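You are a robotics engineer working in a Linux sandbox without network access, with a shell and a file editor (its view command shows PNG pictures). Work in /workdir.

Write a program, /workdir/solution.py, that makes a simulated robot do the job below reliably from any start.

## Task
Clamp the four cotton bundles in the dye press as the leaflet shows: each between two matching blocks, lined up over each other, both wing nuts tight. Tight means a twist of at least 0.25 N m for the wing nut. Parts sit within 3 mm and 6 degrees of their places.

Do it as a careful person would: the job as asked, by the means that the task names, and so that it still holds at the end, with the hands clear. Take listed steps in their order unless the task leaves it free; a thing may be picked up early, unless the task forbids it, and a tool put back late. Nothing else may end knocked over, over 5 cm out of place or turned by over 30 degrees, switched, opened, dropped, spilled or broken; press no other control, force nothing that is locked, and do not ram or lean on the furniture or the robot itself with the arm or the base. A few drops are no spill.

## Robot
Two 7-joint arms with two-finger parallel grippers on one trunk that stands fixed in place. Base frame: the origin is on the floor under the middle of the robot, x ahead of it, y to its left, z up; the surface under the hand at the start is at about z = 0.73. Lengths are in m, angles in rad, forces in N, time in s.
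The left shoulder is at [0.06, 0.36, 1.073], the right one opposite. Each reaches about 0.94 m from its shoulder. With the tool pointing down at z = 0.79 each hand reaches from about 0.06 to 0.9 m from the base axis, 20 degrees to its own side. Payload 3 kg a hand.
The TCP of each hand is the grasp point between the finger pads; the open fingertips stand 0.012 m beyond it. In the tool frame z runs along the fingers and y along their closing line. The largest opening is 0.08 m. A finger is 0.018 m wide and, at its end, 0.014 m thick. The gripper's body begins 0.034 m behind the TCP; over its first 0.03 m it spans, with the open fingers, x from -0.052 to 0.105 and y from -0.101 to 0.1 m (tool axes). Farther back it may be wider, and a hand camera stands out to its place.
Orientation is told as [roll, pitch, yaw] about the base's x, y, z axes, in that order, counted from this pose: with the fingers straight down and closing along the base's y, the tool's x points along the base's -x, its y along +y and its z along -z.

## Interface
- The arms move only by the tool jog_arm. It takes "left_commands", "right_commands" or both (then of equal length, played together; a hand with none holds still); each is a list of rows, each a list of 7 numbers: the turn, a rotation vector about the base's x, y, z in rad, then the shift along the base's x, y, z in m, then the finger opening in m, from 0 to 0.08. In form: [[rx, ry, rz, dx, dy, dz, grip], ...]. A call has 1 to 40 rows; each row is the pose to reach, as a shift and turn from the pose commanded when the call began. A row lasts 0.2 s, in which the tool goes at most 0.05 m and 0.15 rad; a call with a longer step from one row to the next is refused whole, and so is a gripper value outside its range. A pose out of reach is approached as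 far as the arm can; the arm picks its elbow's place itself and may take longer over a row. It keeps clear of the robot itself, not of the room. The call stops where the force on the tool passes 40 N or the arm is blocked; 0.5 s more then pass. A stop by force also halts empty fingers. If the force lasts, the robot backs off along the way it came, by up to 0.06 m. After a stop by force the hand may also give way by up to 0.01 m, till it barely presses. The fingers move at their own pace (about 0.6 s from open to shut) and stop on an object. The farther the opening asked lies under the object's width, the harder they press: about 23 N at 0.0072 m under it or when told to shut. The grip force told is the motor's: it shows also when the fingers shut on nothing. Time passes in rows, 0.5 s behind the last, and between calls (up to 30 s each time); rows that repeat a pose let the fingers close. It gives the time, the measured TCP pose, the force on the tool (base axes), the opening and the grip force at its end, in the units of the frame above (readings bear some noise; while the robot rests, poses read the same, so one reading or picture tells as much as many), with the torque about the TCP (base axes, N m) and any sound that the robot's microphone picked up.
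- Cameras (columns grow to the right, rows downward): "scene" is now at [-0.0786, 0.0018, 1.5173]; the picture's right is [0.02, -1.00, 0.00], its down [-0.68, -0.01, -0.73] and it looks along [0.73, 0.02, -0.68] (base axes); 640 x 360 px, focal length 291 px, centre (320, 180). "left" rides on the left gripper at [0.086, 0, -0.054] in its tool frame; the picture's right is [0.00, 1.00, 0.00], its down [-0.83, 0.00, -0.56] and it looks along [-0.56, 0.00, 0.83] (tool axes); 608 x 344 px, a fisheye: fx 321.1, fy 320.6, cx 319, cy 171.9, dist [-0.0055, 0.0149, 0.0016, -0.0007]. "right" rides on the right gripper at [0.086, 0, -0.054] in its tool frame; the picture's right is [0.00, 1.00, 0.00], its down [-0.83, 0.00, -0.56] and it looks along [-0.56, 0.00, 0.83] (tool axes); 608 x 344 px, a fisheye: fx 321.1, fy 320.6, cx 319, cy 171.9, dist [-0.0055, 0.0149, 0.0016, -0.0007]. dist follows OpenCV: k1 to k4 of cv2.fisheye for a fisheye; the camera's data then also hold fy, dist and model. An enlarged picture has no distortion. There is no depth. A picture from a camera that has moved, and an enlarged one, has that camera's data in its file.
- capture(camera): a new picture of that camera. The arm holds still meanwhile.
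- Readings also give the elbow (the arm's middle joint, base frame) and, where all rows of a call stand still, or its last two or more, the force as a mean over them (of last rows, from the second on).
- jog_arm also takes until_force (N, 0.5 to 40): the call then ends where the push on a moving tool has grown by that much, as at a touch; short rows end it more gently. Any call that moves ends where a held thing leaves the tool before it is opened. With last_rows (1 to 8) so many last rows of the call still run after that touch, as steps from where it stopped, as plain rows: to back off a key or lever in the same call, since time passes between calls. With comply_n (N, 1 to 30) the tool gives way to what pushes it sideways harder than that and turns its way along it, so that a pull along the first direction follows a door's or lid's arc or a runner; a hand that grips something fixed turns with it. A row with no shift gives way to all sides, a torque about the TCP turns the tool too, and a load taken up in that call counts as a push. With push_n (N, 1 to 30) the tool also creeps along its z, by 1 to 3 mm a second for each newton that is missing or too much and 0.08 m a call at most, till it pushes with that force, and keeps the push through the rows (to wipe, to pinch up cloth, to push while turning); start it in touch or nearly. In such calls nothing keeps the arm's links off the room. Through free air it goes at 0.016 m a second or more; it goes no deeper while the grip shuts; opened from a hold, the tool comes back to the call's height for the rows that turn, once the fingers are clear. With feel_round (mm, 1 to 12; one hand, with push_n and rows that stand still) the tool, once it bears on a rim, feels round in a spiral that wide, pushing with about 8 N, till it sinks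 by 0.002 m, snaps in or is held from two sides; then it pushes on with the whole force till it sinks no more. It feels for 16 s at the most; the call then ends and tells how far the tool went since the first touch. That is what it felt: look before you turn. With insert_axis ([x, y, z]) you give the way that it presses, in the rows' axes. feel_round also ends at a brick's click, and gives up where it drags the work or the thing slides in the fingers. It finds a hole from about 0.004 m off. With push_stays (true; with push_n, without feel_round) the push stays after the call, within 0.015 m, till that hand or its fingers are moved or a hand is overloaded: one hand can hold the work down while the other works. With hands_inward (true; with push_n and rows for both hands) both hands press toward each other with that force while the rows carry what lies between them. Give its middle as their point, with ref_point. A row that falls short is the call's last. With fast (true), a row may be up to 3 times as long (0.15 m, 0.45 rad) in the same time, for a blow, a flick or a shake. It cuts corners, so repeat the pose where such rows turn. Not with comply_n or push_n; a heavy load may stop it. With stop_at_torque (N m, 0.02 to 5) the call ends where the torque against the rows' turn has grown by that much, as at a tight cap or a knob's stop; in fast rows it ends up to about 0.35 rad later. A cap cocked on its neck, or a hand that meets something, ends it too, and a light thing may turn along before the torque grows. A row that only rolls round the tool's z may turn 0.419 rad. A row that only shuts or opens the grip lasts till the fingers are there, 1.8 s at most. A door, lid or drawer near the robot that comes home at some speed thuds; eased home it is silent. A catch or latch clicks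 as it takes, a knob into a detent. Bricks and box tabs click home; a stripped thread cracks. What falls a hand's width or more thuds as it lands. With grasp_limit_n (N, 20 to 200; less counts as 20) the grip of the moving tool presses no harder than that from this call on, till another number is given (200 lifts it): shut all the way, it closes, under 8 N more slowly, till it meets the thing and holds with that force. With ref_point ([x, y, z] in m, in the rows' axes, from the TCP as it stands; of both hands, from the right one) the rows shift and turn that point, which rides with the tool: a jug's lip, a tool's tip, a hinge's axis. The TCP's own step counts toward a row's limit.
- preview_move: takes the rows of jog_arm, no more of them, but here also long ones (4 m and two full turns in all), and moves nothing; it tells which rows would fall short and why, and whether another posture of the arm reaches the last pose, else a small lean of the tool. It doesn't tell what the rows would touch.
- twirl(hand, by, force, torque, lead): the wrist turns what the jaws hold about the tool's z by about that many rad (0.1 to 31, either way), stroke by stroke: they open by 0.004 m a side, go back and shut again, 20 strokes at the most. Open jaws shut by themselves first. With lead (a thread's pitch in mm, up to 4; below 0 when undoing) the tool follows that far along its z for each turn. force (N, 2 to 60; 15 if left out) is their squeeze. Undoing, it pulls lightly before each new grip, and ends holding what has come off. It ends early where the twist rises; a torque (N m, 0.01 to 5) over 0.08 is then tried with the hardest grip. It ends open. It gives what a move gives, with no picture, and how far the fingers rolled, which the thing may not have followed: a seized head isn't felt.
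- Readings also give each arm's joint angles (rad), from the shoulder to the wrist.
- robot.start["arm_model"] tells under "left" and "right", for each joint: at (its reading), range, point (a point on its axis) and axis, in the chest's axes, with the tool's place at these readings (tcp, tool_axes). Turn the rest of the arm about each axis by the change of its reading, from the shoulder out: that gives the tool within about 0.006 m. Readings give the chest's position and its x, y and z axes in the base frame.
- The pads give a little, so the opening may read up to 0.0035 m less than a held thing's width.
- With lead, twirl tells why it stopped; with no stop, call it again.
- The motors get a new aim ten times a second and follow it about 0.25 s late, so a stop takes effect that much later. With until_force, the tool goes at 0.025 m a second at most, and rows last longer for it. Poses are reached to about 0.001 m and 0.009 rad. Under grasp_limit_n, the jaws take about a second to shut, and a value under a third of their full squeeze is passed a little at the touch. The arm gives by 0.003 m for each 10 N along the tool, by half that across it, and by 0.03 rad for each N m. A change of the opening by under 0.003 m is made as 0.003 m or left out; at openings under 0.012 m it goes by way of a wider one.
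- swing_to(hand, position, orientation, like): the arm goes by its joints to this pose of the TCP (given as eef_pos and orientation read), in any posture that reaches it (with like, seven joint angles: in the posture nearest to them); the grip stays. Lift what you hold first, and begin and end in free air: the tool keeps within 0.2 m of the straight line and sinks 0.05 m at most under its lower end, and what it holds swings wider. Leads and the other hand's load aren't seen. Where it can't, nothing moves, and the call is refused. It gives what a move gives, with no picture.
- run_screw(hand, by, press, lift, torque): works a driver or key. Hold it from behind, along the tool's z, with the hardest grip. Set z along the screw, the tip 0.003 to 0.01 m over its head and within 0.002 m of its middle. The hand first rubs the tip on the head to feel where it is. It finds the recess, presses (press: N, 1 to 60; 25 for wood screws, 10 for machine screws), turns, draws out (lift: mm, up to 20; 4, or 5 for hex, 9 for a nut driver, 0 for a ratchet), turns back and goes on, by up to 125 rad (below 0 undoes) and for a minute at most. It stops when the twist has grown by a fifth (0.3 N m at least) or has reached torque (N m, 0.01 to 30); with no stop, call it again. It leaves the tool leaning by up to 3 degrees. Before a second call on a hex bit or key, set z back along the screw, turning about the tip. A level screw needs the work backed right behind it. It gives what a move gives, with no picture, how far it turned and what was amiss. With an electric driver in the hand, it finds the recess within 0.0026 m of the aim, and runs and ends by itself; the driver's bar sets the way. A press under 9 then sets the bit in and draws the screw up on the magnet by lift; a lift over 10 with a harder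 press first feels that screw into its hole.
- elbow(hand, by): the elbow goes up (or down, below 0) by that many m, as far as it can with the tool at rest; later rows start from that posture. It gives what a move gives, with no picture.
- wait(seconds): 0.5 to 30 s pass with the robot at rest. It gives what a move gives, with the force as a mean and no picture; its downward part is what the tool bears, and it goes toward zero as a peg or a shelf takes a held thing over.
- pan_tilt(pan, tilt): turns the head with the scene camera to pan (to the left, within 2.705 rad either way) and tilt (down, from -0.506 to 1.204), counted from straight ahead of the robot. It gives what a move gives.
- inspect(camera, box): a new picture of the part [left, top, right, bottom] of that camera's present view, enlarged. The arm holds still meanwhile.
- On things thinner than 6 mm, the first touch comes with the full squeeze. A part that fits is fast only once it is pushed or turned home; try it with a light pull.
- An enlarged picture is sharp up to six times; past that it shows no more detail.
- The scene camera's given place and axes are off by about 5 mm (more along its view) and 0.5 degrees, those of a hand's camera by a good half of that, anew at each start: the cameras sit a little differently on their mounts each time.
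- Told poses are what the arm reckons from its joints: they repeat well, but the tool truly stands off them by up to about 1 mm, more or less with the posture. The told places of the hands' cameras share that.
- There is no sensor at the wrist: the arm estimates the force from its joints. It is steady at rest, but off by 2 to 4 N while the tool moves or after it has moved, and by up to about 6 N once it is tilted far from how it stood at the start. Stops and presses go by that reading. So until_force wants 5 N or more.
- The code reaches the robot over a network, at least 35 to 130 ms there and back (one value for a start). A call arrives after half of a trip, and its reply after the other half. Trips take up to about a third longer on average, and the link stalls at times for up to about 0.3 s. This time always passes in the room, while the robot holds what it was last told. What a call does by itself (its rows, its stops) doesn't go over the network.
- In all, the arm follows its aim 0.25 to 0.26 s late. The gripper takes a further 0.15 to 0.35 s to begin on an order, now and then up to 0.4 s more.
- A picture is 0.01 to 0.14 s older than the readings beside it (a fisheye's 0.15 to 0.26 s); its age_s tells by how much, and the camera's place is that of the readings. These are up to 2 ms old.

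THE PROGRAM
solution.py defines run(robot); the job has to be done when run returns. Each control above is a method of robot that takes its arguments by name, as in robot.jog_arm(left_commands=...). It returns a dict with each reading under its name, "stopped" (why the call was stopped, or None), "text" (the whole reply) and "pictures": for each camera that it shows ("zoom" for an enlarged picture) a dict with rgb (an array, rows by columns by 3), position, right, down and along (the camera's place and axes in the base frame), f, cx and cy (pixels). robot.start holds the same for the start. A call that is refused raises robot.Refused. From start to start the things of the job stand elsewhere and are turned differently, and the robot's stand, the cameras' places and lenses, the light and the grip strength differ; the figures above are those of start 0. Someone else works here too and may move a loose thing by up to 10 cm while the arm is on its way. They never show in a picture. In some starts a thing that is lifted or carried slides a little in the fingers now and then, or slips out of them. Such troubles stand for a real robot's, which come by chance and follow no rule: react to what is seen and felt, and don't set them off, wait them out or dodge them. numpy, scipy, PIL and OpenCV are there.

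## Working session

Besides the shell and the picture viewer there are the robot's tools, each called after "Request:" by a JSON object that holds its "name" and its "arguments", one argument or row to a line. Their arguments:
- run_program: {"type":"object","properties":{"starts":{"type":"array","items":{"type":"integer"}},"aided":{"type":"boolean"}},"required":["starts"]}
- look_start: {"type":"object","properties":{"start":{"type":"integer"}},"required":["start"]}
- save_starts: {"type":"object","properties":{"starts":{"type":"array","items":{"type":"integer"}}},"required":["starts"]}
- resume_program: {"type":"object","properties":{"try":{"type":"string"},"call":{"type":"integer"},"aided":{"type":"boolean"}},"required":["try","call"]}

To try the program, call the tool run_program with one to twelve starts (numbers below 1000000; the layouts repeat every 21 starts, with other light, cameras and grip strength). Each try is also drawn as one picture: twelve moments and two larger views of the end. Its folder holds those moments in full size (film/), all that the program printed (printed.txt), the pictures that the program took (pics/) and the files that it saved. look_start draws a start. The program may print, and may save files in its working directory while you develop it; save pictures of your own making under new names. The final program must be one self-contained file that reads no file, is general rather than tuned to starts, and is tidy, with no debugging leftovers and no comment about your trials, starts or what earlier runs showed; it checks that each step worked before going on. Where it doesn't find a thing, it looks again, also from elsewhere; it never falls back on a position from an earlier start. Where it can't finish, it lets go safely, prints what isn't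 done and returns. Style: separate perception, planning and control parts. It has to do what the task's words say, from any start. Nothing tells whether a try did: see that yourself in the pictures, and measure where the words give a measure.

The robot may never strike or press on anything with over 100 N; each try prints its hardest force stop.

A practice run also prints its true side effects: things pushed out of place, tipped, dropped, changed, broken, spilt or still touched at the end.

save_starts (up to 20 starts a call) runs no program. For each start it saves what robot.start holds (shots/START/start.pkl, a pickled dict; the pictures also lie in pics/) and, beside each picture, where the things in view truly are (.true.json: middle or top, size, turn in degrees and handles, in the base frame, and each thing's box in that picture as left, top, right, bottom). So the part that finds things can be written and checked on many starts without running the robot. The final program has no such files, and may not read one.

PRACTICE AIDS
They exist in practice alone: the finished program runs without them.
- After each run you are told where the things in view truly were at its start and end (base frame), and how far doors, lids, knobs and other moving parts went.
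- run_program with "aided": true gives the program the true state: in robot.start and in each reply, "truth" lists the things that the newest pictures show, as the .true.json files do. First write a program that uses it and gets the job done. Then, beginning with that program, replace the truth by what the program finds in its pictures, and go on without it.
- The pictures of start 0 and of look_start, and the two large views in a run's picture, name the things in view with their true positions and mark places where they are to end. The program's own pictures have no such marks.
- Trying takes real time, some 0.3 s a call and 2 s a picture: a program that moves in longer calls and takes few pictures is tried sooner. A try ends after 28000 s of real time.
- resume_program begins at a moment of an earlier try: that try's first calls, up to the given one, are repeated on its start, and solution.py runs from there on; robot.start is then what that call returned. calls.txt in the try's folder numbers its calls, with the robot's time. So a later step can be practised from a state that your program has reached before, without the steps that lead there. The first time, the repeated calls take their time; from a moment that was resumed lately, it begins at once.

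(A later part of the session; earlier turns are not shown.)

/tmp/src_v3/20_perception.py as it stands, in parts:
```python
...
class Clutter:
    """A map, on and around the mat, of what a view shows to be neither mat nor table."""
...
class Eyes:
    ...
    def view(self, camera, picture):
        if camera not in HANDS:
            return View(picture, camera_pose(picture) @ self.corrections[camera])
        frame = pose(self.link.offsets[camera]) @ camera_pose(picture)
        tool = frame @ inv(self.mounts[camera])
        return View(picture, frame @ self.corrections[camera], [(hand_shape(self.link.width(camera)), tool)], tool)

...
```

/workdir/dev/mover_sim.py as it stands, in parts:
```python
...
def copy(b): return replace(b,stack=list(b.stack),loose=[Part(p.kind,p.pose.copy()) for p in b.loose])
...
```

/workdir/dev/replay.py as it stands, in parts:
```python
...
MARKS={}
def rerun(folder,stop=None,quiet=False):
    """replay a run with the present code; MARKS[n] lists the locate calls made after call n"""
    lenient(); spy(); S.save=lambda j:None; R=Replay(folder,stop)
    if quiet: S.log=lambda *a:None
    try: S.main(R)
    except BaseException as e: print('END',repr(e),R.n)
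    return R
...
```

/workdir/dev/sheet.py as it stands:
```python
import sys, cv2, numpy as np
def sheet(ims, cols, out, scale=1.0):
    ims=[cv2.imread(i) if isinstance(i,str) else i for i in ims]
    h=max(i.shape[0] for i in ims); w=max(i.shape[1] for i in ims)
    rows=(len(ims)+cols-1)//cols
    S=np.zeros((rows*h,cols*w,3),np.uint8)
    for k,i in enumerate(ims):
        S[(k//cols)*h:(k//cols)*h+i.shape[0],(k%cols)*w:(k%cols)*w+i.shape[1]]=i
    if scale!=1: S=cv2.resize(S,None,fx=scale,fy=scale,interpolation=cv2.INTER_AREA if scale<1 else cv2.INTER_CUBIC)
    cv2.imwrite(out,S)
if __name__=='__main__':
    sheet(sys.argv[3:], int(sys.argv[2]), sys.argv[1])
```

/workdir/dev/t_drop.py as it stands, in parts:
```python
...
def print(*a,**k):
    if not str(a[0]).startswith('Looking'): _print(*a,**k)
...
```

```bash
cd /workdir && cat src/20_perception.py
```

```text
# ======================================================================================
# Perception
# ======================================================================================

def camera_pose(picture):
    axes = np.stack([picture["right"], picture["down"], picture["along"]], 1)
    return pose(picture["position"], turn=Rotation.from_matrix(axes).as_rotvec())


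def sample(image, pixels):
    return cv2.remap(image, pixels.astype(np.float32), None, cv2.INTER_LINEAR,
                     borderMode=cv2.BORDER_REPLICATE)


class View:
    """A picture without distortion, its camera's pose and the bodies that stand before the lens."""

    def __init__(self, picture, frame, hiders=(), tool=None):
        self.repaint(cv2.GaussianBlur(picture["rgb"].astype(np.float32), (0, 0), 0.8))
        self.size = np.array(self.rgb.shape[1::-1])
        self.focal = picture["f"]
        self.centre = np.array([picture["cx"], picture["cy"]]) - 0.5
        self.pose, self.eye = frame, frame[:3, 3]
        self.hiders, self.tool = list(hiders), tool

    def shift(self, change):
        self.pose = change @ self.pose
        self.eye = self.pose[:3, 3]

    def repaint(self, rgb):
        self.rgb, self._edge_maps, self._blurred = rgb, {}, {1: rgb}

    def project(self, points):
        local = (points - self.eye) @ self.pose[:3, :3]
        return self.centre + self.focal * local[..., :2] / np.maximum(local[..., 2:], 1e-3)

    def shows(self, points):
        pixels = self.project(points)
        return ((pixels > 3) & (pixels < self.size - 4)).all(-1)

    def along_rays(self, points, z):
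        """Where the lines of sight through the points meet the level z."""
        rays = points - self.eye
        return self.eye + rays * (z - self.eye[2]) / np.minimum(rays[..., 2:], -1e-3)

    def on_level(self, pixels, z):
        return self.along_rays(apply(self.pose, with_z((pixels - self.centre) / self.focal, 1)), z)

    def pixel_size(self, points):
        return max(np.median((points - self.eye) @ self.pose[:3, 2]), 0.02) / self.focal

    def outline(self, shape, frame, hiders):
        """The edge samples of a body that show here: their indices, pixels and normals."""
        shown = shape.visible(apply(inv(frame), self.eye))
        points = apply(frame, shape.points[shown])
        clear = self.shows(points)
        for other, place in self.hiders + list(hiders):
            back = inv(place)
            clear[clear] = ~other.hides(apply(back, points[clear]), apply(back, self.eye), 0.001)
        shown, points = shown[clear], points[clear]
        pixels = self.project(points)
        along = unit(self.project(points + 1e-4 * shape.tangents[shown] @ frame[:3, :3].T) - pixels)
        return shown, pixels, along[:, ::-1] * [-1, 1]

    def shows_share(self, shape, frame, hiders, share):
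        """Whether enough of a body shows to measure it: that share of what would show with nothing before it."""
        at_most = len(shape.visible(apply(inv(frame), self.eye)))
        return len(self.outline(shape, frame, hiders)[0]) >= max(25, share * at_most)

    def edge_maps(self, shrink):
        """How clearly the shrunk picture has an edge at each pixel, for eight directions."""
        if shrink not in self._edge_maps:
            small = cv2.resize(self.rgb, None, fx=1 / shrink, fy=1 / shrink, interpolation=cv2.INTER_AREA)
            across, down = (cv2.Sobel(small, -1, *order, scale=1 / 8) for order in ((1, 0), (0, 1)))
            light = cv2.blur(small.mean(2), (3, 3)) + 25
            slopes = np.array([norm(c * across + s * down, axis=2) / light
                               for c, s in heading(np.arange(8) * np.pi / 8).astype(np.float32)])
            slopes = np.maximum(slopes - np.roll(slopes, 4, 0), 0)
            self._edge_maps[shrink] = np.array([cv2.GaussianBlur(s / (s + 0.08), (0, 0), 0.7) for s in slopes])
        return self._edge_maps[shrink]

    def nearest_edges(self, pixels, normals, reach, coarse):
        """For each pixel the way along its normal to the likeliest edge; nan where there is none."""
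        if coarse not in self._blurred:
            self._blurred[coarse] = cv2.GaussianBlur(self.rgb, (0, 0), 0.8 * np.sqrt(coarse ** 2 - 1))
        image, normals, reach = self._blurred[coarse], normals * coarse, max(2.5, reach / coarse)
        ways = np.arange(-np.ceil(reach) - 1.5, np.ceil(reach) + 1.6, 0.5)
        lines = pixels[:, None] + ways[:, None] * normals[:, None]
        sideways = (normals[:, ::-1] * [1, -1])[:, None]
        colours = sum(sample(image, lines + k * sideways) for k in (-2, -1, 0, 1, 2)) / 5
        slope = norm(colours[:, 4:] - colours[:, :-4], axis=2) / 2
        before, here, after = slope[:, :-2], slope[:, 1:-1], slope[:, 2:]
        contrast = here / (colours[:, 3:-3].mean(2) + 25)
        merit = (contrast / (contrast + 0.08) * np.exp(-1.4 * (ways[3:-3] / reach) ** 2)
                 * ((here > before) & (here >= after) & (contrast > 0.025)))
        best = np.arange(len(pixels)), merit.argmax(1)
        fine = 0.25 * (before - after)[best] / np.minimum((before - 2 * here + after)[best], -1e-9)
        return np.where(merit[best] > 0, coarse * (ways[3:-3][best[1]] + fine), np.nan)


@dataclass
class Fit:
    """A body's pose, how many of its edge samples could show and how many lie on edges."""
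    pose: np.ndarray
    shown: int
    met: int

    @property
    def support(self):
        return self.met / max(self.shown, 25)

    @property
    def evidence(self):
        return self.met - 0.55 * self.shown


def adjust(scene, spread, reaches, start=0.0):
    """Find the numbers for which the edges of a scene lie best on the edges in its pictures.

    scene(numbers) lists (view, shape, pose, hiders); spread tells how far from 0 each number may
    be expected. Edges are sought within each of the reaches in turn. Gives the numbers and the fits.
    """
    spread = np.maximum(spread, 1e-7)
    numbers = np.zeros(len(spread)) + start
    for reach in reaches:
        matches = []
        for view, shape, frame, hiders in scene(numbers):
            shown, pixels, normals = view.outline(shape, frame, hiders)
            points, ways, size = shape.points[shown], np.zeros(0), 1.0
            if len(shown):
                size = view.pixel_size(apply(frame, points))
                ways = view.nearest_edges(pixels, normals, reach / size, max(1, int(shape.fuzz / size)))
            found = ~np.isnan(ways)
            targets = pixels[found] + ways[found, None] * normals[found]
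            matches.append((points[found], targets, normals[found] / max(0.6, shape.fuzz / size), len(shown)))

        def misses(values):
            return [((view.project(apply(frame, points)) - targets) * normals).sum(1)
                    for (view, _, frame, _), (points, targets, normals, _) in zip(scene(values), matches)]

        miss = np.concatenate(misses(numbers))
        slopes = np.stack([np.concatenate(misses(numbers + 1e-6 * axis)) - miss
                           for axis in np.eye(len(numbers))], 1) / 1e-6
        shares = np.concatenate([np.full(len(m[0]), min(1, 80 / max(m[3], 1))) for m in matches])
        change = np.zeros(len(numbers))
        for slack in np.geomspace(max(1.0, reach / 0.0004), 1, 6):
            weights = shares / (1 + ((miss + slopes @ change) / slack) ** 2)
            change = -np.linalg.solve(slopes.T @ (weights[:, None] * slopes) + np.diag(spread ** -2.0),
                                      slopes.T @ (weights * miss) + numbers / spread ** 2)
        numbers = numbers + change
    return numbers, [Fit(sight[2], match[3], int((np.abs(miss) < 2).sum()))
                     for sight, match, miss in zip(scene(numbers), matches, misses(numbers))]


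def search(view, shape, guesses, span, hiders=(), axes=EYE[:2, :3]):
    """Slide each guessed pose over the span along two axes; gives them best first."""
    size = view.pixel_size(guesses[0][:3, 3])
    shrink = max(1, round(np.clip(0.0015, span / 13, span / 8) / size))
    maps = view.edge_maps(shrink)
    count = min(14, int(np.ceil(span / size / shrink)))
    shifts = grid(*[np.linspace(-span, span, 2 * count + 1)] * 2) @ axes
    ranked = []
    for guess in guesses:
        shown, _, normals = view.outline(shape, guess, hiders)
        if len(shown) < 12:
            continue
        some = slice(None, None, 1 + len(shown) // 220)
        directions = np.round(np.arctan2(normals[some, 1], normals[some, 0]) * 8 / np.pi).astype(int) % 8
        pixels = view.project(apply(guess, shape.points[shown[some]]) + shifts[:, None])
        cells = np.clip((pixels + 0.5) / shrink, 0, np.array(maps.shape[:0:-1]) - 1).astype(int)
        scores = maps[directions, cells[..., 1], cells[..., 0]].mean(1)
        ranked.append((scores.max(), pose(shifts[scores.argmax()]) @ guess))
    return [frame for _, frame in sorted(ranked, key=lambda entry: -entry[0])]


# How far a pose may be off its guess: along x, y and z, then about them.
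RESTING = (0.005, 0.005, 0, 0, 0, 0.2)
STEADY = (0.0005, 0.0005, 0.0003, 0, 0, 0.001)
PUSHED = (0.001, 0.001, 0.0003, 0, 0, 0.01)
LYING = (0.005, 0.005, 0, 0.1, 0.1, 0.2)
ASKEW = (0.005, 0.005, 0.0001, 0.01, 0.01, 0.2)
UNSURE = (0.005, 0.005, 0.003, 0.1, 0.1, 0.2)
ON_THREAD = (0.0002, 0.0002, 0.005, 0.02, 0.02, 0.2)
UNCALIBRATED = (0.01, 0.01, 0.005, 0.01, 0.01, 0.05)


def freedom(frame):
    """The spread of the pose of a part that rests like that."""
    return RESTING if tilt_of(frame) < 0.01 else LYING if is_on_side(frame) else UNSURE


def refine(view, shape, start, reach, spread=RESTING, hiders=()):
    """The fit of a body whose edges are all within reach of where the start pose puts them."""
    spin = np.r_[0, 0, 0, start[:3, 2]] * shape.is_round

    def scene(change):
        return [(view, shape, moved(start, change - spin * (spin @ change)), hiders)]

    return adjust(scene, spread, (reach, 0.0015, 0.001, 0.0006))[1][0]


def locate(view, shape, guesses, span, spread=RESTING, hiders=(), axes=EYE[:2, :3], tries=2):
    """The best fit of a body near one of the guessed poses."""
    fits = []
    for start in search(view, shape, guesses, span, hiders, axes)[:tries]:
        fits.append(refine(view, shape, start, np.clip(span / 5, 0.0015, max(0.0024, span / 8)), spread, hiders))
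        if fits[-1].support < 0.85:
            fits += [refine(view, shape, nearer, 0.001, spread, hiders)
                     for nearer in search(view, shape, [start], span / 4, hiders, axes)]
    return max(fits, key=lambda fit: fit.support, default=Fit(guesses[0], 100, 0))


def tints(rgb):
    """Log ratios of red and blue to green, which shade leaves much as they are, and log green."""
    logs = np.log(rgb + 6)
    return np.stack([logs[..., 0] - logs[..., 1], logs[..., 2] - logs[..., 1], logs[..., 1]], -1)


def find_mat(view):
    """The pose of the green mat, its x pointing away from the robot; None if it isn't in view."""
    tint = tints(view.rgb)
    tint -= np.median(tint, axis=(0, 1))  # takes out the colour cast
    best, least_error = None, 0.25
    for limit in (0.22, 0.32, 0.12, 0.42):
        green = ((tint[..., 0] < -limit) & (tint[..., 1] < 0.45)).astype(np.uint8)
        green = cv2.morphologyEx(green, cv2.MORPH_OPEN, np.ones((2, 2), np.uint8))
        count, labels, stats, _ = cv2.connectedComponentsWithStats(green, connectivity=4)
        if count < 2:
            continue
        pixels = np.argwhere(labels == 1 + stats[1:, cv2.CC_STAT_AREA].argmax())[:, ::-1]
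        middle, sides, angle = cv2.minAreaRect(view.on_level(pixels, MAT_Z)[:, :2].astype(np.float32))
        error = np.abs(np.sort(sides) / MAT_SIZE - 1).max()
        if error < least_error:
            yaw = wrap(np.radians(angle + 90 * (sides[0] > sides[1])), np.pi)
            best, least_error = pose((*middle, MAT_Z), yaw), error
    return best


def greenness(view, mat):
    """A grey picture of how much greener than the table things are: the mat's top has the only long edges in it."""
    around = apply(mat, MAT.points * [1.15, 1.05, 1])
    table = np.median(sample(view.rgb, view.project(around[None])), axis=(0, 1))
    return np.dstack([3 * np.maximum(0, view.rgb[..., 1] * table[0] / table[1] - view.rgb[..., 0])] * 3)


def resting_poses(kind, spot, bench):
    """The heights and tilts that a part may have about a spot: on the table, on a ledge or across its edge."""
    reach = min(kind.radius, 0.03)
    if past_mat(bench.mat, spot) > reach - 0.012:
        yield pose(UP * TABLE_Z)
    ledges = [(apply(bench.mat, with_z(rectangle(*MAT_SIZE), 0))[:, :2], TABLE_Z, MAT_THICKNESS)]
    if bench.press is not None:
        ledges += [(part.footprint, MAT_Z, part.kind.height)
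                   for part in [bench.base, *bench.loose] if part.kind is not NUT]
    for outline, floor, height in ledges:
        overs = ((spot[:2] - outline) * outward(outline)).sum(1)
        hinge = np.cross(UP, with_z(outward(outline)[overs.argmax()], 0))
        if overs.max() < 0.008:
            yield pose(UP * (floor + height))
        for past in (0.15 * reach, 0.6 * reach) if -0.014 < overs.max() < reach + 0.006 else ():
            tilt = np.arcsin(min(0.8, height / (reach + past)))
            yield pose(UP * (floor + reach * np.sin(tilt)), turn=tilt * hinge)


def attitudes(kind, axis=0.0):
    """The ways in which a part may lie on a level, each at all its yaws; a long part lies along the axis."""
    if kind.radius > 0.1:
        return [swivelled(EYE, axis + np.add.outer((0, np.pi)[:3 - kind.folds], np.arange(-2, 3) * 0.02).ravel())]
    ways = [swivelled(EYE, [0] if kind.shape.is_round else np.arange(0, 2 * np.pi / kind.folds - 0.01, np.pi / 18))]
    if kind.lying is not None:
        ways += [[pose(yaw=yaw) @ kind.lying @ pose(yaw=roll) for yaw in np.arange(30) * np.pi / 15]
                 for roll in (NUT_ROLLS if kind is NUT else [0])]
    if kind is NUT:
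        ways.append([pose(yaw=yaw) @ ON_WINGS for yaw in np.arange(30) * np.pi / 15])
    return ways


def propped(kind):
    """The poses of a part that leans on something in any way, with its lowest point at the origin's level."""
    turns = np.arange(12) * np.pi / 6
    for tilt, yaw, spin in grid(turns[1:7], turns, turns[:max(1, 12 // kind.folds)]):
        part = Part(kind, pose(yaw=yaw) @ pose(turn=(tilt, 0, 0)) @ pose(yaw=spin))
        yield pose(-with_z(part.middle[:2], part.bottom)) @ part.pose


@dataclass
class Blob:
    middle: np.ndarray
    radius: float  # of the largest disc that it holds
    length: float  # of its core
    axis: float
    is_behind: bool  # the mat


class Clutter:
    """A map, on and around the mat, of what a view shows to be neither mat nor table."""

    CELL = 0.001
    LOW, HIGH = -WORK_SIZE / 2, WORK_SIZE / 2 + [0.08, 0]

    def __init__(self, view, mat):
        self.view, self.mat = view, mat
        axes = [np.arange(low, high, self.CELL) for low, high in zip(self.LOW, self.HIGH)]
        local = grid(*axes).reshape(len(axes[0]), -1, 2)
< truncated lines 305-412 >
...nch.stack if step in bench.tops or step.kind in PLANKS]
    for ledge in [bench.base, *map(bench.placed, bare)]:
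        far = ledge.kind.outline.max(0) // 0.03
        spots = with_z(0.03 * grid(*[np.arange(-count, count + 1) for count in far]), ledge.kind.height)
        for turns in attitudes(kind)[:2]:
            guesses = [ledge.pose @ pose(spot) @ turn for spot in spots for turn in turns]
            fits.append(locate(view, kind.shape, guesses, 0.018, ASKEW, [bench.press_body], tries=4))
    best = max(filter(is_new, fits), key=lambda fit: fit.evidence, default=Fit(bench.press, 100, 0))
    log("stray", best, best.pose)
    is_open = view.shows_share(kind.shape, best.pose, [bench.press_body], 0.65)
    return Part(kind, best.pose) if is_open and best.support > 0.8 else None


def find_again(view, part, hiders=(), span=0.012, spreads=None, yaws=(0,)):
    """The pose of a part that should be about where it was."""
    guesses = swivelled(part.pose, yaws)
    if part.kind is NUT:
        guesses = [unrolled(guess) @ pose(yaw=roll) for guess in guesses for roll in NUT_ROLLS]
    for spread, share in product(spreads or (freedom(part.pose), UNSURE), (1, 1 / 3)):  # a narrower search is finer
        fit = locate(view, part.kind.shape, guesses, share * span, spread, hiders, tries=3)
        log("seen", fit, part.pose)
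        if is_found(part.kind, fit):
            return fit.pose
    raise Trouble(f"the {part.kind.name} isn't where it was expected")


def follow_load(view, load):
    """Bring a load's pose up to date; gives whether it has shifted in the fingers."""
    shape, before = load.kind.shape, view.tool @ load.seeming
    fit = locate(view, shape, [before], 0.006, UNSURE, axes=view.tool[:3, 1:3].T)
    log("held", fit, before)
    if not is_found(load.kind, fit):
        raise Trouble(f"the {load.kind.name} has slipped in the fingers")
    shown, pixels, normals = view.outline(shape, before, ())
    points = apply(fit.pose, shape.points[shown])
    if np.std(((view.project(points) - pixels) * normals).sum(1)) * view.pixel_size(points) < 0.00045:
        return False
    load.pose, load.seeming = inv(view.tool) @ fit.pose @ inv(load.seeming) @ load.pose, inv(view.tool) @ fit.pose
    log("SLID")
    return True


def follow_press(view, bench, landmark=(BASE.shape, EYE), hiders=()):
    """The pose of the press, which shouldn't have moved much, from a body that is given in its frame."""
    shape, place = landmark
    stacked = [bench.placed(step).body for step in bench.stack if step.kind.shape is not shape]
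    hiders = [*hiders, *stacked, *bench.stray_bodies]
    fit = refine(view, shape, bench.press @ place, 0.002, STEADY, hiders)
    if fit.support < 0.75:
        pushed = locate(view, shape, [bench.press @ place], 0.004, PUSHED, hiders)
        fit = pushed if pushed.support > fit.support + 0.08 else fit
    log("press", fit, bench.press @ place)
    if fit.support < 0.45:  # the two edges of a side that is seen edge-on show as one
        raise Trouble("the press isn't where it was")
    return fit.pose @ inv(place)


def find_press(view, bench):
    """The pose of the press with all that is in it, where it may have been moved."""
    shape, before = bench.press_body
    for tiles, turns in ((0, 3), (2, 12), (2, 38)):
        shifts = with_z(0.05 * grid(*[np.arange(-tiles, tiles + 1)] * 2), 0)
        frames = swivelled(at_height(before, MAT_Z), np.arange(-turns, turns + 1) * 0.04)
        guesses = [pose(shift) @ frame for frame in frames for shift in shifts]
        fit = locate(view, shape, guesses, 0.025, hiders=bench.stray_bodies, tries=3)
        log("whole press", fit, before)
        if fit.support > 0.6:
            return fit.pose
    raise Trouble("the press can't be made out")


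def find_nut(view, seat, hiders=()):
    """The pose of the nut on the rod over that seat; None if there is none."""
    guesses = swivelled(raised(seat, 0.005), np.arange(24) * np.pi / 24)
    fit = locate(view, NUT.shape, guesses, 0.008, ON_THREAD, hiders, np.array([UP, 0.2 * view.pose[:3, 0]]), tries=4)
    log("nut", fit, seat)
    return fit.pose if is_found(NUT, fit) else None


def fit_top(view, part, hiders):
    """The fit of a part in the press where it was put, or else the best one round about."""
    shape = part.kind.shape
    guesses = swivelled(part.pose, [0] if shape.is_round else np.arange(-5, 6) * 0.1)
    fit = refine(view, shape, part.pose, 0.002, ASKEW, hiders)
    for span in (0.012, 0.03):
        if fit.support < 0.8:
            farther = locate(view, shape, guesses, span, ASKEW, hiders)
            fit = farther if farther.support > fit.support + 0.1 else fit
    return fit


def check_tops(view, bench, slack, others=()):
    """Take the uppermost parts off the stack that the view shows to be gone or out of place."""
    for step in bench.tops:
        part, (rest, press) = bench.placed(step), bench.without(step).press_body
        hiders = [(rest, raised(press, -0.002)), *bench.stray_bodies, *others]  # lowered, not to hide the part's foot
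        if step.kind is NUT or not view.shows_share(*part.body, hiders, 0.4):
            continue
        fit = fit_top(view, part, hiders)
        miss = inv(part.pose) @ fit.pose
        limit = slack + (0.005 if step.kind in ON_RODS else 0.0022)  # the rods leave no room for a small miss
        log("top", fit, part.pose)
        if fit.support < 0.5 or norm(miss[:3, 3]) > limit or norm(turn_of(miss)) > 0.07 + 20 * slack:
            bench.stack.remove(step)
            if is_found(step.kind, fit):
                bench.loose.append(Part(step.kind, levelled(fit.pose) if tilt_of(fit.pose) < 0.04 else fit.pose))


def shows_all_bundles(view, bench):
    """Whether the closed press shows cloth, which is less yellow than the board, at the side of each bundle."""
    def coolness(step):
        part = bench.placed(step)
        side = np.sign(apply(inv(part.pose), view.eye)[1]) * step.kind.outline[:, 1].max()
        points = grid(np.linspace(-0.02, 0.02, 9), [side], np.linspace(0.3, 0.7, 3) * step.kind.height)
        return np.median(tints(sample(view.rgb, view.project(apply(part.pose, points))[None])) @ (-1, 1, 0))

    wood = next(coolness(step) for step in STEPS if step.kind is BOARD)
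    log("cloth", np.array([100 * (coolness(step) - wood) for step in STEPS if step.kind is BUNDLE]))
    return all(coolness(step) > wood + 0.1 for step in STEPS if step.kind is BUNDLE)


class Sight(NamedTuple):
    """A body as a camera shows it that isn't calibrated yet."""
    camera: str
    view: View
    shape: Shape
    fit: Fit

    @property
    def place(self):
        """Its pose if it stands on the mat's level."""
        return pose(self.view.along_rays(self.fit.pose[:3, 3], MAT_Z), yaw_of(self.fit.pose))

    def turned(self, yaw):
        return self._replace(fit=refine(self.view, self.shape, self.fit.pose @ pose(yaw=yaw), 0.0015, UNCALIBRATED))


def at_depths(view, frames, depths):
    return [pose(depth * unit(frame[:3, 3] - view.eye)) @ frame for frame in frames for depth in depths]


def sight_of(camera, view, shape, guess):
    """Find a body that may seem a few percent nearer or farther than it is."""
    rough = locate(view, shape, swivelled(guess, np.arange(-2, 3) * 0.01), 0.04, UNCALIBRATED)
    depths = np.arange(-4, 5) * 0.01 * norm(guess[:3, 3] - view.eye)
    guesses = at_depths(view, [levelled(rough.pose)], depths)
    return Sight(camera, view, shape, locate(view, shape, guesses, 0.015, UNCALIBRATED, tries=3))


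class Eyes:
    """The three cameras, with what has been learnt about how they sit on their mounts."""

    def __init__(self, link):
        self.link = link
        self.lenses = dict(link.robot.start["pictures"])
        self.mounts = {hand: inv(link.tool(hand)) @ camera_pose(self.lenses[hand]) for hand in HANDS}
        self.corrections = {camera: EYE for camera in self.lenses}
        self.are_calibrated = False

    def box_around(self, camera, points):
        """The part of a camera's picture that holds the points."""
        lens = self.lenses[camera]
        frame = self.link.tool(camera) @ self.mounts[camera] if camera in HANDS else camera_pose(lens)
        local = apply(inv(frame @ self.corrections[camera]), points)
        off_axis = np.arctan2(norm(local[:, :2], axis=1), local[:, 2])
        spread = off_axis if "dist" in lens else np.tan(np.minimum(off_axis, 1.4))
        pixels = lens["f"] * spread[:, None] * unit(local[:, :2]) + [lens["cx"], lens["cy"]]
        size = np.array(lens["rgb"].shape[1::-1])
        half = np.maximum(np.ptp(pixels, axis=0), size / 7) / 2
        middle = np.clip((pixels.min(0) + pixels.max(0)) / 2, 20 - half, size - 20 + half)
        return [int(v) for v in np.r_[np.maximum(middle - half, 0), np.minimum(middle + half + 1, size)]]

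    def view(self, camera, picture):
        if camera not in HANDS:
            return View(picture, camera_pose(picture) @ self.corrections[camera])
        frame = pose(self.link.offsets[camera]) @ camera_pose(picture)
        tool = frame @ inv(self.mounts[camera])
        return View(picture, frame @ self.corrections[camera], [(hand_shape(self.link.width(camera)), tool)], tool)

    def look(self, camera, points):
        """An enlarged view of the points."""
        self.link.come_to_rest()
        reply = self.link.call("inspect", camera=camera, box=self.box_around(camera, np.array(points)))
        return self.view(camera, reply["pictures"]["zoom"])

    def look_at(self, camera, *bodies, margin=0.01):
        corners = np.concatenate([apply(frame, np.concatenate(shape.corners)) for shape, frame in bodies])
        return self.look(camera, (corners[:, None] + with_z(rectangle(2, 2) * margin, 0)).reshape(-1, 3))

    def look_at_load(self, arm, *bodies):
        return self.look_at(arm.hand, (arm.load.kind.shape, arm.aim @ arm.load.pose), *bodies)

    def sight_press(self, camera, guess):
        return sight_of(camera, self.look_at(camera, (BASE.shape, guess), margin=0.02), BASE.shape, guess)

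    def sight_pads(self, hand):
        pads = pad_shape(self.link.width(hand))
        view = self.look(hand, apply(self.link.tool(hand), pads.points * 1.15))
        view.hiders = []
        guesses = at_depths(view, [view.tool], np.arange(-9, 10) * 0.0015)
        return Sight(hand, view, pads, locate(view, pads, guesses, 0.008, (0.004,) * 6, axes=view.pose[:3, :2].T))

    def sight_mat(self):
        """The head turns to other sides if the mat isn't in view."""
        for head in (None, (0, 0.75), (0.5, 0.75), (-0.5, 0.75), (0, 1.1), (0, 0.4)):
            if head:
                self.link.call("pan_tilt", pan=head[0], tilt=head[1])
            self.lenses["scene"] = self.link.call("capture", camera="scene")["pictures"]["scene"]
            rough = find_mat(self.view("scene", self.lenses["scene"]))
            if rough is None:
                continue
            view = self.look_at("scene", (MAT, rough), margin=0.03)
            view.repaint(greenness(view, rough))
            sight = sight_of("scene", view, MAT, rough)
            if sight.fit.support > 0.6:
                return sight
        raise Trouble("the mat with the parts isn't in view")

    def survey(self, camera, bench):
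        """Forget the loose parts that a camera shows to be gone, and add the missing ones that it shows."""
        corners = with_z(grid(*np.c_[Clutter.LOW - [0.02, 0], Clutter.HIGH]), 0)
        clutter = Clutter(self.look(camera, apply(bench.mat, corners)), bench.mat)
        bench.loose = list(filter(clutter.bears_out, bench.loose))
        for body in bench.bodies():
            clutter.erase(body)
        views, wanted = [], bench.missing
        for blob in clutter.blobs():
            kinds = [kind for kind in likely_kinds(blob) if kind in wanted & bench.missing]
            if not kinds:
                continue
            half = (0.15, 0.07) if blob.length > 0.13 else (0.05, 0.05)
            around = apply(pose(blob.middle, blob.axis), with_z(2 * rectangle(*half), 0))
            view = next((view for view in views if view.shows(around).all()), None) or self.look(camera, around)
            views.append(view)
            fits = {kind: fit_blob(view, blob, kind, bench) for kind in kinds}
            found = [Part(kind, fit.pose) for kind, fit in fits.items() if fit]
            part = max(filter(clutter.bears_out, found), default=None,
                       key=lambda part: fits[part.kind].evidence * part.kind.shape.step)
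            if part:
                log(camera + " " + part.kind.name, fits[part.kind], EYE)
                clutter.erase(part.body)
                bench.add(part)

    def calibrate(self, sights):
        """Learn how the cameras sit and how far the arms are off; gives the poses of the mat and the press."""
        places = {sight.shape: sight.place for sight in sights if sight.shape in (MAT, BASE.shape)}
        spreads = {"scene": (0.005, 0.005, 0.015) + (0.009,) * 3, **dict.fromkeys(places, (0.02, 0.02, 0, 0, 0, 0.1))}
        for hand in HANDS:
            spreads[hand], spreads[hand + " arm"] = (0.003, 0.003) + (0.005,) * 4, (0.0008,) * 3 + (0,) * 3
        spreads.update({sight.view: (0.0003,) * 3 + (0.001,) * 3 for sight in sights if sight.shape in places})
        spread = np.concatenate(list(spreads.values()))

        def scene(numbers):
            changes, listed = dict(zip(spreads, numbers.reshape(-1, 6))), []
            for camera, view, shape, _ in sights:
                true = view.tool
                if shape in places:
                    true = moved(places[shape], changes[shape] + changes[view] - changes.get(camera + " arm", 0))
                listed.append((view, shape, view.pose @ inv(view.pose @ moved(EYE, changes[camera])) @ true, ()))
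            return listed

        def mismatch(numbers):
            pixels = [view.project(apply(seeming, shape.points[::9]))
                      - view.project(apply(sight.fit.pose, shape.points[::9]))
                      for (view, shape, seeming, _), sight in zip(scene(numbers * spread), sights)]
            return np.r_[np.concatenate(pixels).ravel() / 2, numbers]

        start = least_squares(mismatch, np.zeros(len(spread)), max_nfev=8).x * spread
        numbers, fits = adjust(scene, spread, (0.001, 0.0008, 0.0006), start)
        log("calibration", np.array([fit.support * 100 for fit in fits]))
        if min(fit.support for fit in fits) < 0.55:
            raise Trouble("the cameras don't agree on where the press is")
        changes = dict(zip(spreads, numbers.reshape(-1, 6)))
        for camera in self.corrections:
            self.corrections[camera] = self.corrections[camera] @ moved(EYE, changes[camera])
        for hand in HANDS:
            self.link.offsets[hand] += changes[hand + " arm"][:3]
        self.are_calibrated = True
        return [moved(places[shape], changes[shape]) for shape in (MAT, BASE.shape)]
```

```bash
cd /workdir && sed -n 296,416p src/20_perception.py; cat dev/replay.py; ls runs/084_start2017/pics | head
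```

```text
    """A map, on and around the mat, of what a view shows to be neither mat nor table."""

    CELL = 0.001
    LOW, HIGH = -WORK_SIZE / 2, WORK_SIZE / 2 + [0.08, 0]

    def __init__(self, view, mat):
        self.view, self.mat = view, mat
        axes = [np.arange(low, high, self.CELL) for low, high in zip(self.LOW, self.HIGH)]
        local = grid(*axes).reshape(len(axes[0]), -1, 2)
        points = apply(mat, with_z(local, 0))
        tint = tints(sample(view.rgb, view.project(points)))
        outside, shown = box_gap(local, MAT_SIZE / 2), view.shows(points)
        on_mat, on_table = shown & (outside < -0.003), shown & (outside > 0.012)
        green = np.median(tint[on_mat], axis=0)
        self.mask = (on_mat & ((tint[..., 0] > green[0] + 0.27) | (tint[..., 2] < green[2] - 1))).astype(np.uint8)
        if on_table.any():
            change = tint - np.median(tint[on_table], axis=0)
            self.mask |= on_table & ((norm(change[..., :2], axis=-1) > 0.12) | (change[..., 2] < -0.9))
        self.mask |= ~(on_mat | on_table) & cv2.morphologyEx(self.mask, cv2.MORPH_CLOSE, np.ones((19, 19), np.uint8))
        self.mask = cv2.morphologyEx(self.mask, cv2.MORPH_CLOSE, np.ones((3, 3), np.uint8))
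        _, labels, stats, _ = cv2.connectedComponentsWithStats(1 - self.mask, connectivity=4)
        self.mask[(stats[:, cv2.CC_STAT_AREA] * self.CELL ** 2 < 0.002)[labels]] = 1
        self.whole = self.mask.copy()
        self.judged = on_mat
        for body in view.hiders:
            self.erase(body, 0.012)

    def cells(self, points):
        local = apply(inv(self.mat), self.view.along_rays(points, MAT_Z))[..., :2]
        return np.clip((local - self.LOW) / self.CELL, -9999, 9999)[..., ::-1].round().astype(np.int32)

    def silhouette(self, body):
        shape, frame = body
        image = np.zeros_like(self.mask)
        for corners in shape.corners:
            cv2.fillConvexPoly(image, cv2.convexHull(self.cells(apply(frame, corners))), 1)
        return image

    def bears_out(self, part):
        """Whether the map is filled where the part would show against the mat; against the table it may not be."""
        inside = (self.silhouette(part.body) > 0) & self.judged
        return not inside.any() or self.whole[inside].mean() > (0.15 if part.kind in (WASHER, NUT) else 0.7)

    def erase(self, body, margin=0.004):
        size = 2 * round(margin / self.CELL) + 1
        self.mask[cv2.dilate(self.silhouette(body), np.ones((size, size), np.uint8)) > 0] = 0

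    def blobs(self):
        """What is left on the map, thickest first; the caller erases what it makes out."""
        for _ in range(60):
            depth = cv2.distanceTransform(np.pad(self.mask, 1), cv2.DIST_L2, 5)[1:-1, 1:-1]
            peak = np.unravel_index(depth.argmax(), depth.shape)
            radius = float(depth[peak])
            if radius * self.CELL < 0.0025:
                return
            labels = cv2.connectedComponents((depth > 0.72 * radius).astype(np.uint8))[1]
            core = labels == labels[peak]
            points = apply(self.mat, with_z(np.argwhere(core) * self.CELL + self.LOW, 0))
            middle = points.mean(0)
            axis = np.linalg.svd((points - middle).T @ (points - middle))[0][:, 0]
            is_behind = apply(inv(self.mat), middle)[0] > MAT_SIZE[0] / 2 + 0.012
            yield Blob(middle, radius * self.CELL, np.ptp(points @ axis), np.arctan2(axis[1], axis[0]), is_behind)
            if self.mask[peak]:
                self.mask[cv2.distanceTransform((~core).astype(np.uint8), cv2.DIST_L2, 5) < radius] = 0


def likely_kinds(blob):
    """Behind the mat only planks are sought: the leaflet there is full of small pictures of parts."""
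    if blob.length > 0.13:
        return (BASE,) if blob.radius > 0.042 else PLANKS if blob.radius > 0.022 else ()
    if blob.is_behind:
        return ()
    sizes = (((BUNDLE,), 0.023, 0.05), (BLOCKS, 0.014, 0.034), ((WASHER,), 0.003, 0.02), ((NUT,), 0, 0.016))
    return [kind for kinds, least, most in sizes if least < blob.radius < most for kind in kinds]


def is_found(kind, fit):
    return fit.support > (0.6 if kind is BUNDLE else 0.68)


def is_evident(kind, fit):
    """Whether a fit is good enough for a part that could have been anywhere."""
    least = {BASE: 0.65, BUNDLE: 0.68, NUT: 0.72, WASHER: 0.8}.get(kind, 0.75)
    return fit.support > least and fit.shown > (70 if kind is NUT else 35)


def fit_blob(view, blob, kind, bench):
    """The best evident fit of that kind of part to a blob, or None; odd ways of lying have to fit better."""
    def discounted(fit, oddness):
        fit = replace(fit, met=fit.met - oddness * fit.shown)
        return [fit] if is_evident(kind, fit) else []

    fits, hiders = [], bench.bodies()[:1]
    spot = at_height(pose(view.along_rays(blob.middle, MAT_Z + kind.height / 2)), MAT_Z)
    for rest in resting_poses(kind, spot[:3, 3], bench):
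        rest[:2, 3] = view.along_rays(blob.middle, rest[2, 3] + kind.height / 2)[:2]
        for turns in attitudes(kind, blob.axis):
            fit = locate(view, kind.shape, [rest @ turn for turn in turns], 0.014, freedom(rest @ turns[0]), hiders)
            fits += discounted(fit, 0.08 * (tilt_of(rest) > 0 or rest[2, 3] > MAT_Z + 0.001))
        if any(fit.support > 0.9 for fit in fits):
            break
    if kind.lying is not None and all(fit.support < 0.82 for fit in fits):
        rough = search(view, kind.shape, [spot @ frame for frame in propped(kind)], 0.024)[:10]
        guesses = [moved(frame, (0, 0, 0, *turn)) for frame in rough for turn in grid(*[(-0.18, 0, 0.18)] * 3)]
        for start in search(view, kind.shape, guesses, 0.005)[:6]:
            fits += discounted(refine(view, kind.shape, start, 0.0015, UNSURE, hiders), 0.12)
    return max(fits, key=lambda fit: fit.evidence, default=None)


def find_stray(view, kind, bench):
    """A part of that kind that has fallen on the press, or None."""
    def is_new(fit):
        middle = Part(kind, fit.pose).middle
        known = [part.middle for part in [*bench.loose, *map(bench.placed, bench.tops)] if part.kind is kind]
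        return all(norm(view.along_rays(middle, other[2]) - other) > 0.01 for other in known)

    fits, bare = [], [step for step in bench.stack if step in bench.tops or step.kind in PLANKS]
    for ledge in [bench.base, *map(bench.placed, bare)]:
        far = ledge.kind.outline.max(0) // 0.03
        spots = with_z(0.03 * grid(*[np.arange(-count, count + 1) for count in far]), ledge.kind.height)
        for turns in attitudes(kind)[:2]:
"""offline replay of a recorded run: R=Replay('runs/009_start4'); S.main(R)"""
import sys, pickle, cv2, numpy as np
sys.path.insert(0,'/workdir'); sys.path.insert(0,'/workdir/dev')
import solution as S
from sheet import sheet
class End(BaseException): pass
import functools
@functools.lru_cache(1)
def load(folder):
    f=open(folder+'/rec.pkl','rb'); start=pickle.load(f); log=[]
    while True:
        try: log.append(pickle.load(f))
        except Exception: break
    return start,log
def decode(o):
    o=dict(o); o['pictures']={c:{**p,'rgb':cv2.imdecode(p['rgb'],1)} for c,p in o['pictures'].items()}; return o
class Replay:
    class Refused(Exception): pass
    def __init__(s,folder,stop=None,strict=False):
        s.start,s.log=load(folder); s.n=0; s.stop=stop; s.strict=strict; s.truth=s.start.get('truth')
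    def __getattr__(s,name):
        def f(**kw):
            if s.n>=len(s.log) or s.n==s.stop: raise End('end of log')
            n,k,o=s.log[s.n]
            if n!=name or k.get('camera')!=kw.get('camera'): raise End(f'diverged at {s.n+1}: {name} vs {n}')
            if 'box' in k and np.abs(np.array(k['box'])-kw['box']).max()>12: print('box differs at',s.n+1,k['box'],kw['box'])
            s.n+=1
            if isinstance(o,str): raise s.Refused(o)
            if o.get('truth'): s.truth=o['truth']
            return decode(o)
        return f
def draw(view,bodies,hiders=(),scale=1,colour=(255,0,255),img=None,label=None):
    if img is None:
        img=np.ascontiguousarray(np.clip(view.rgb,0,255).astype(np.uint8)[:,:,::-1])
        if scale!=1: img=cv2.resize(img,None,fx=scale,fy=scale,interpolation=cv2.INTER_CUBIC)
    for shape,T in bodies:
        _,px,_=view.outline(shape,T,hiders)
        for u in px: cv2.circle(img,tuple(np.round(((u+.5)*scale-.5)*16).astype(int).tolist()),12,colour,-1,cv2.LINE_AA,4)
    if label: cv2.putText(img,label,(4,16),0,0.55,(0,255,255),1,cv2.LINE_AA)
    return img
CALLS=[]
def spy():
    """record every locate() call: (view, shape, guesses, fit, hiders)"""
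    orig,oref,depth=S.locate,S.refine,[0]
    def note(e):
        CALLS.append(e)
        if getattr(S,'job',None): MARKS.setdefault(S.job.link.robot.n,[]).append(e)
    def locate(view,shape,guesses,span,*a,**k):
        depth[0]+=1; fit=orig(view,shape,guesses,span,*a,**k); depth[0]-=1
        note((view,shape,guesses,fit,k.get('hiders',a[1] if len(a)>1 else ()))); return fit
    def refine(view,shape,start,reach,*a,**k):
        fit=oref(view,shape,start,reach,*a,**k)
        if not depth[0]: note((view,shape,[start],fit,k.get('hiders',a[1] if len(a)>1 else ())))
        return fit
    S.locate=locate; S.refine=refine
def lenient():
    """replay with changed code: the aim follows the recorded tool pose"""
    of=S.Arm.follow
    def follow(s,poses,**k):
        r=of(s,poses,**k); s.aim=s.tool
        return None if r and 'fell short of its aim' in r else r
    S.Arm.follow=follow
def state(folder,n):
    R=Replay(folder); job=S.restore(R,f'{folder}/state_{n}.pkl'); S.job=job; R.n=n
    for _,_,o in R.log[:n]:
        if not isinstance(o,str): job.link.readings.update(o)
    import gzip
    for h,(aim,op) in pickle.load(gzip.open(f'{folder}/state_{n}.pkl','rb'))['arms'].items(): job.arms[h].aim=aim
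    return job
np.set_printoptions(precision=4,suppress=True,linewidth=200)
MARKS={}
def rerun(folder,stop=None,quiet=False):
    """replay a run with the present code; MARKS[n] lists the locate calls made after call n"""
    lenient(); spy(); S.save=lambda j:None; R=Replay(folder,stop)
    if quiet: S.log=lambda *a:None
    try: S.main(R)
    except BaseException as e: print('END',repr(e),R.n)
    return R
def show(ns,cols=3,scale=0.7):
    ims=[]
    for n in ns:
        im=None
        for (v,sh,g,f,h),c in zip(MARKS[n],((255,0,255),(0,255,255),(255,255,0),(0,0,255))): im=draw(v,[(sh,f.pose)],h,img=im,colour=c,label=str(n))
        ims.append(im)
    sheet(ims,cols,'/tmp/s.png',scale)
000_left.json
000_left.png
000_right.json
000_right.png
000_scene.json
000_scene.png
006_scene.json
006_scene.png
007_zoom.json
007_zoom.png
```

```bash
cd /workdir && cat > /tmp/a.py <<'E'
import sys; sys.path.insert(0,'dev')
from replay import *
CL=[]
oc=S.Clutter.__init__
def ci(s,*a):
    oc(s,*a); CL.append(s)
S.Clutter.__init__=ci
ok=S.likely_kinds
def lk(b):
    r=ok(b); print(np.round(b.middle,3),'r %.3f l %.3f ax %.2f'%(b.radius,b.length,b.axis),[k.name for k in r]) if b.radius>0.025 else None; return r
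S.likely_kinds=lk
R=rerun('runs/084_start2017',stop=12,quiet=True)
for n,es in MARKS.items(): print(n,[(round(e[3].support,2),e[3].shown) for e in es])
ims=[]
for c in CL:
    ims.append(np.clip(c.view.rgb,0,255).astype(np.uint8)[:,:,::-1].copy()); ims.append(cv2.resize(np.dstack([c.whole*255]*3)[::-1,::-1],(640,300)))
sheet(ims,2,'/tmp/s.png',1)
E
python3 /tmp/a.py
```

```text
[0.721 0.061 0.739] r 0.057 l 0.187 ax -1.57 ['press base']
[ 0.886 -0.116  0.739] r 0.043 l 0.100 ax -1.60 []
[ 0.77  -0.239  0.739] r 0.037 l 0.213 ax -1.57 ['middle board', 'clamp bar']
[0.77  0.362 0.739] r 0.036 l 0.217 ax -1.57 ['middle board', 'clamp bar']
[ 0.674 -0.281  0.739] r 0.032 l 0.026 ax -3.09 ['cotton bundle', 'triangle block', 'hexagon block', 'square block', 'round block']
[ 0.674 -0.181  0.739] r 0.031 l 0.028 ax -3.09 ['cotton bundle', 'triangle block', 'hexagon block', 'square block', 'round block']
[ 0.58  -0.282  0.739] r 0.031 l 0.025 ax 3.10 ['cotton bundle', 'triangle block', 'hexagon block', 'square block', 'round block']
[ 0.58  -0.182  0.739] r 0.030 l 0.027 ax 3.06 ['cotton bundle', 'triangle block', 'hexagon block', 'square block', 'round block']
[0.903 0.059 0.739] r 0.027 l 0.162 ax -1.61 ['middle board', 'clamp bar']
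[0.737 0.063 0.739] r 0.057 l 0.207 ax -1.56 ['press base']
[ 0.795 -0.263  0.739] r 0.038 l 0.232 ax -1.56 ['middle board', 'clamp bar']
[0.786 0.273 0.739] r 0.036 l 0.053 ax -1.70 ['cotton bundle']
[ 0.694 -0.301  0.739] r 0.033 l 0.022 ax -1.44 ['cotton bundle', 'triangle block', 'hexagon block', 'square block', 'round block']
[ 0.593 -0.303  0.739] r 0.032 l 0.024 ax -1.47 ['cotton bundle', 'triangle block', 'hexagon block', 'square block', 'round block']
[ 0.692 -0.196  0.739] r 0.032 l 0.022 ax -3.02 ['cotton bundle', 'triangle block', 'hexagon block', 'square block', 'round block']
[ 0.592 -0.197  0.739] r 0.032 l 0.020 ax 2.99 ['cotton bundle', 'triangle block', 'hexagon block', 'square block', 'round block']
drops 0
END End('end of log') 12
6 [(1.0, 252), (1.0, 252)]
8 [(0.61, 522)]
12 [(0.6, 536)]
```

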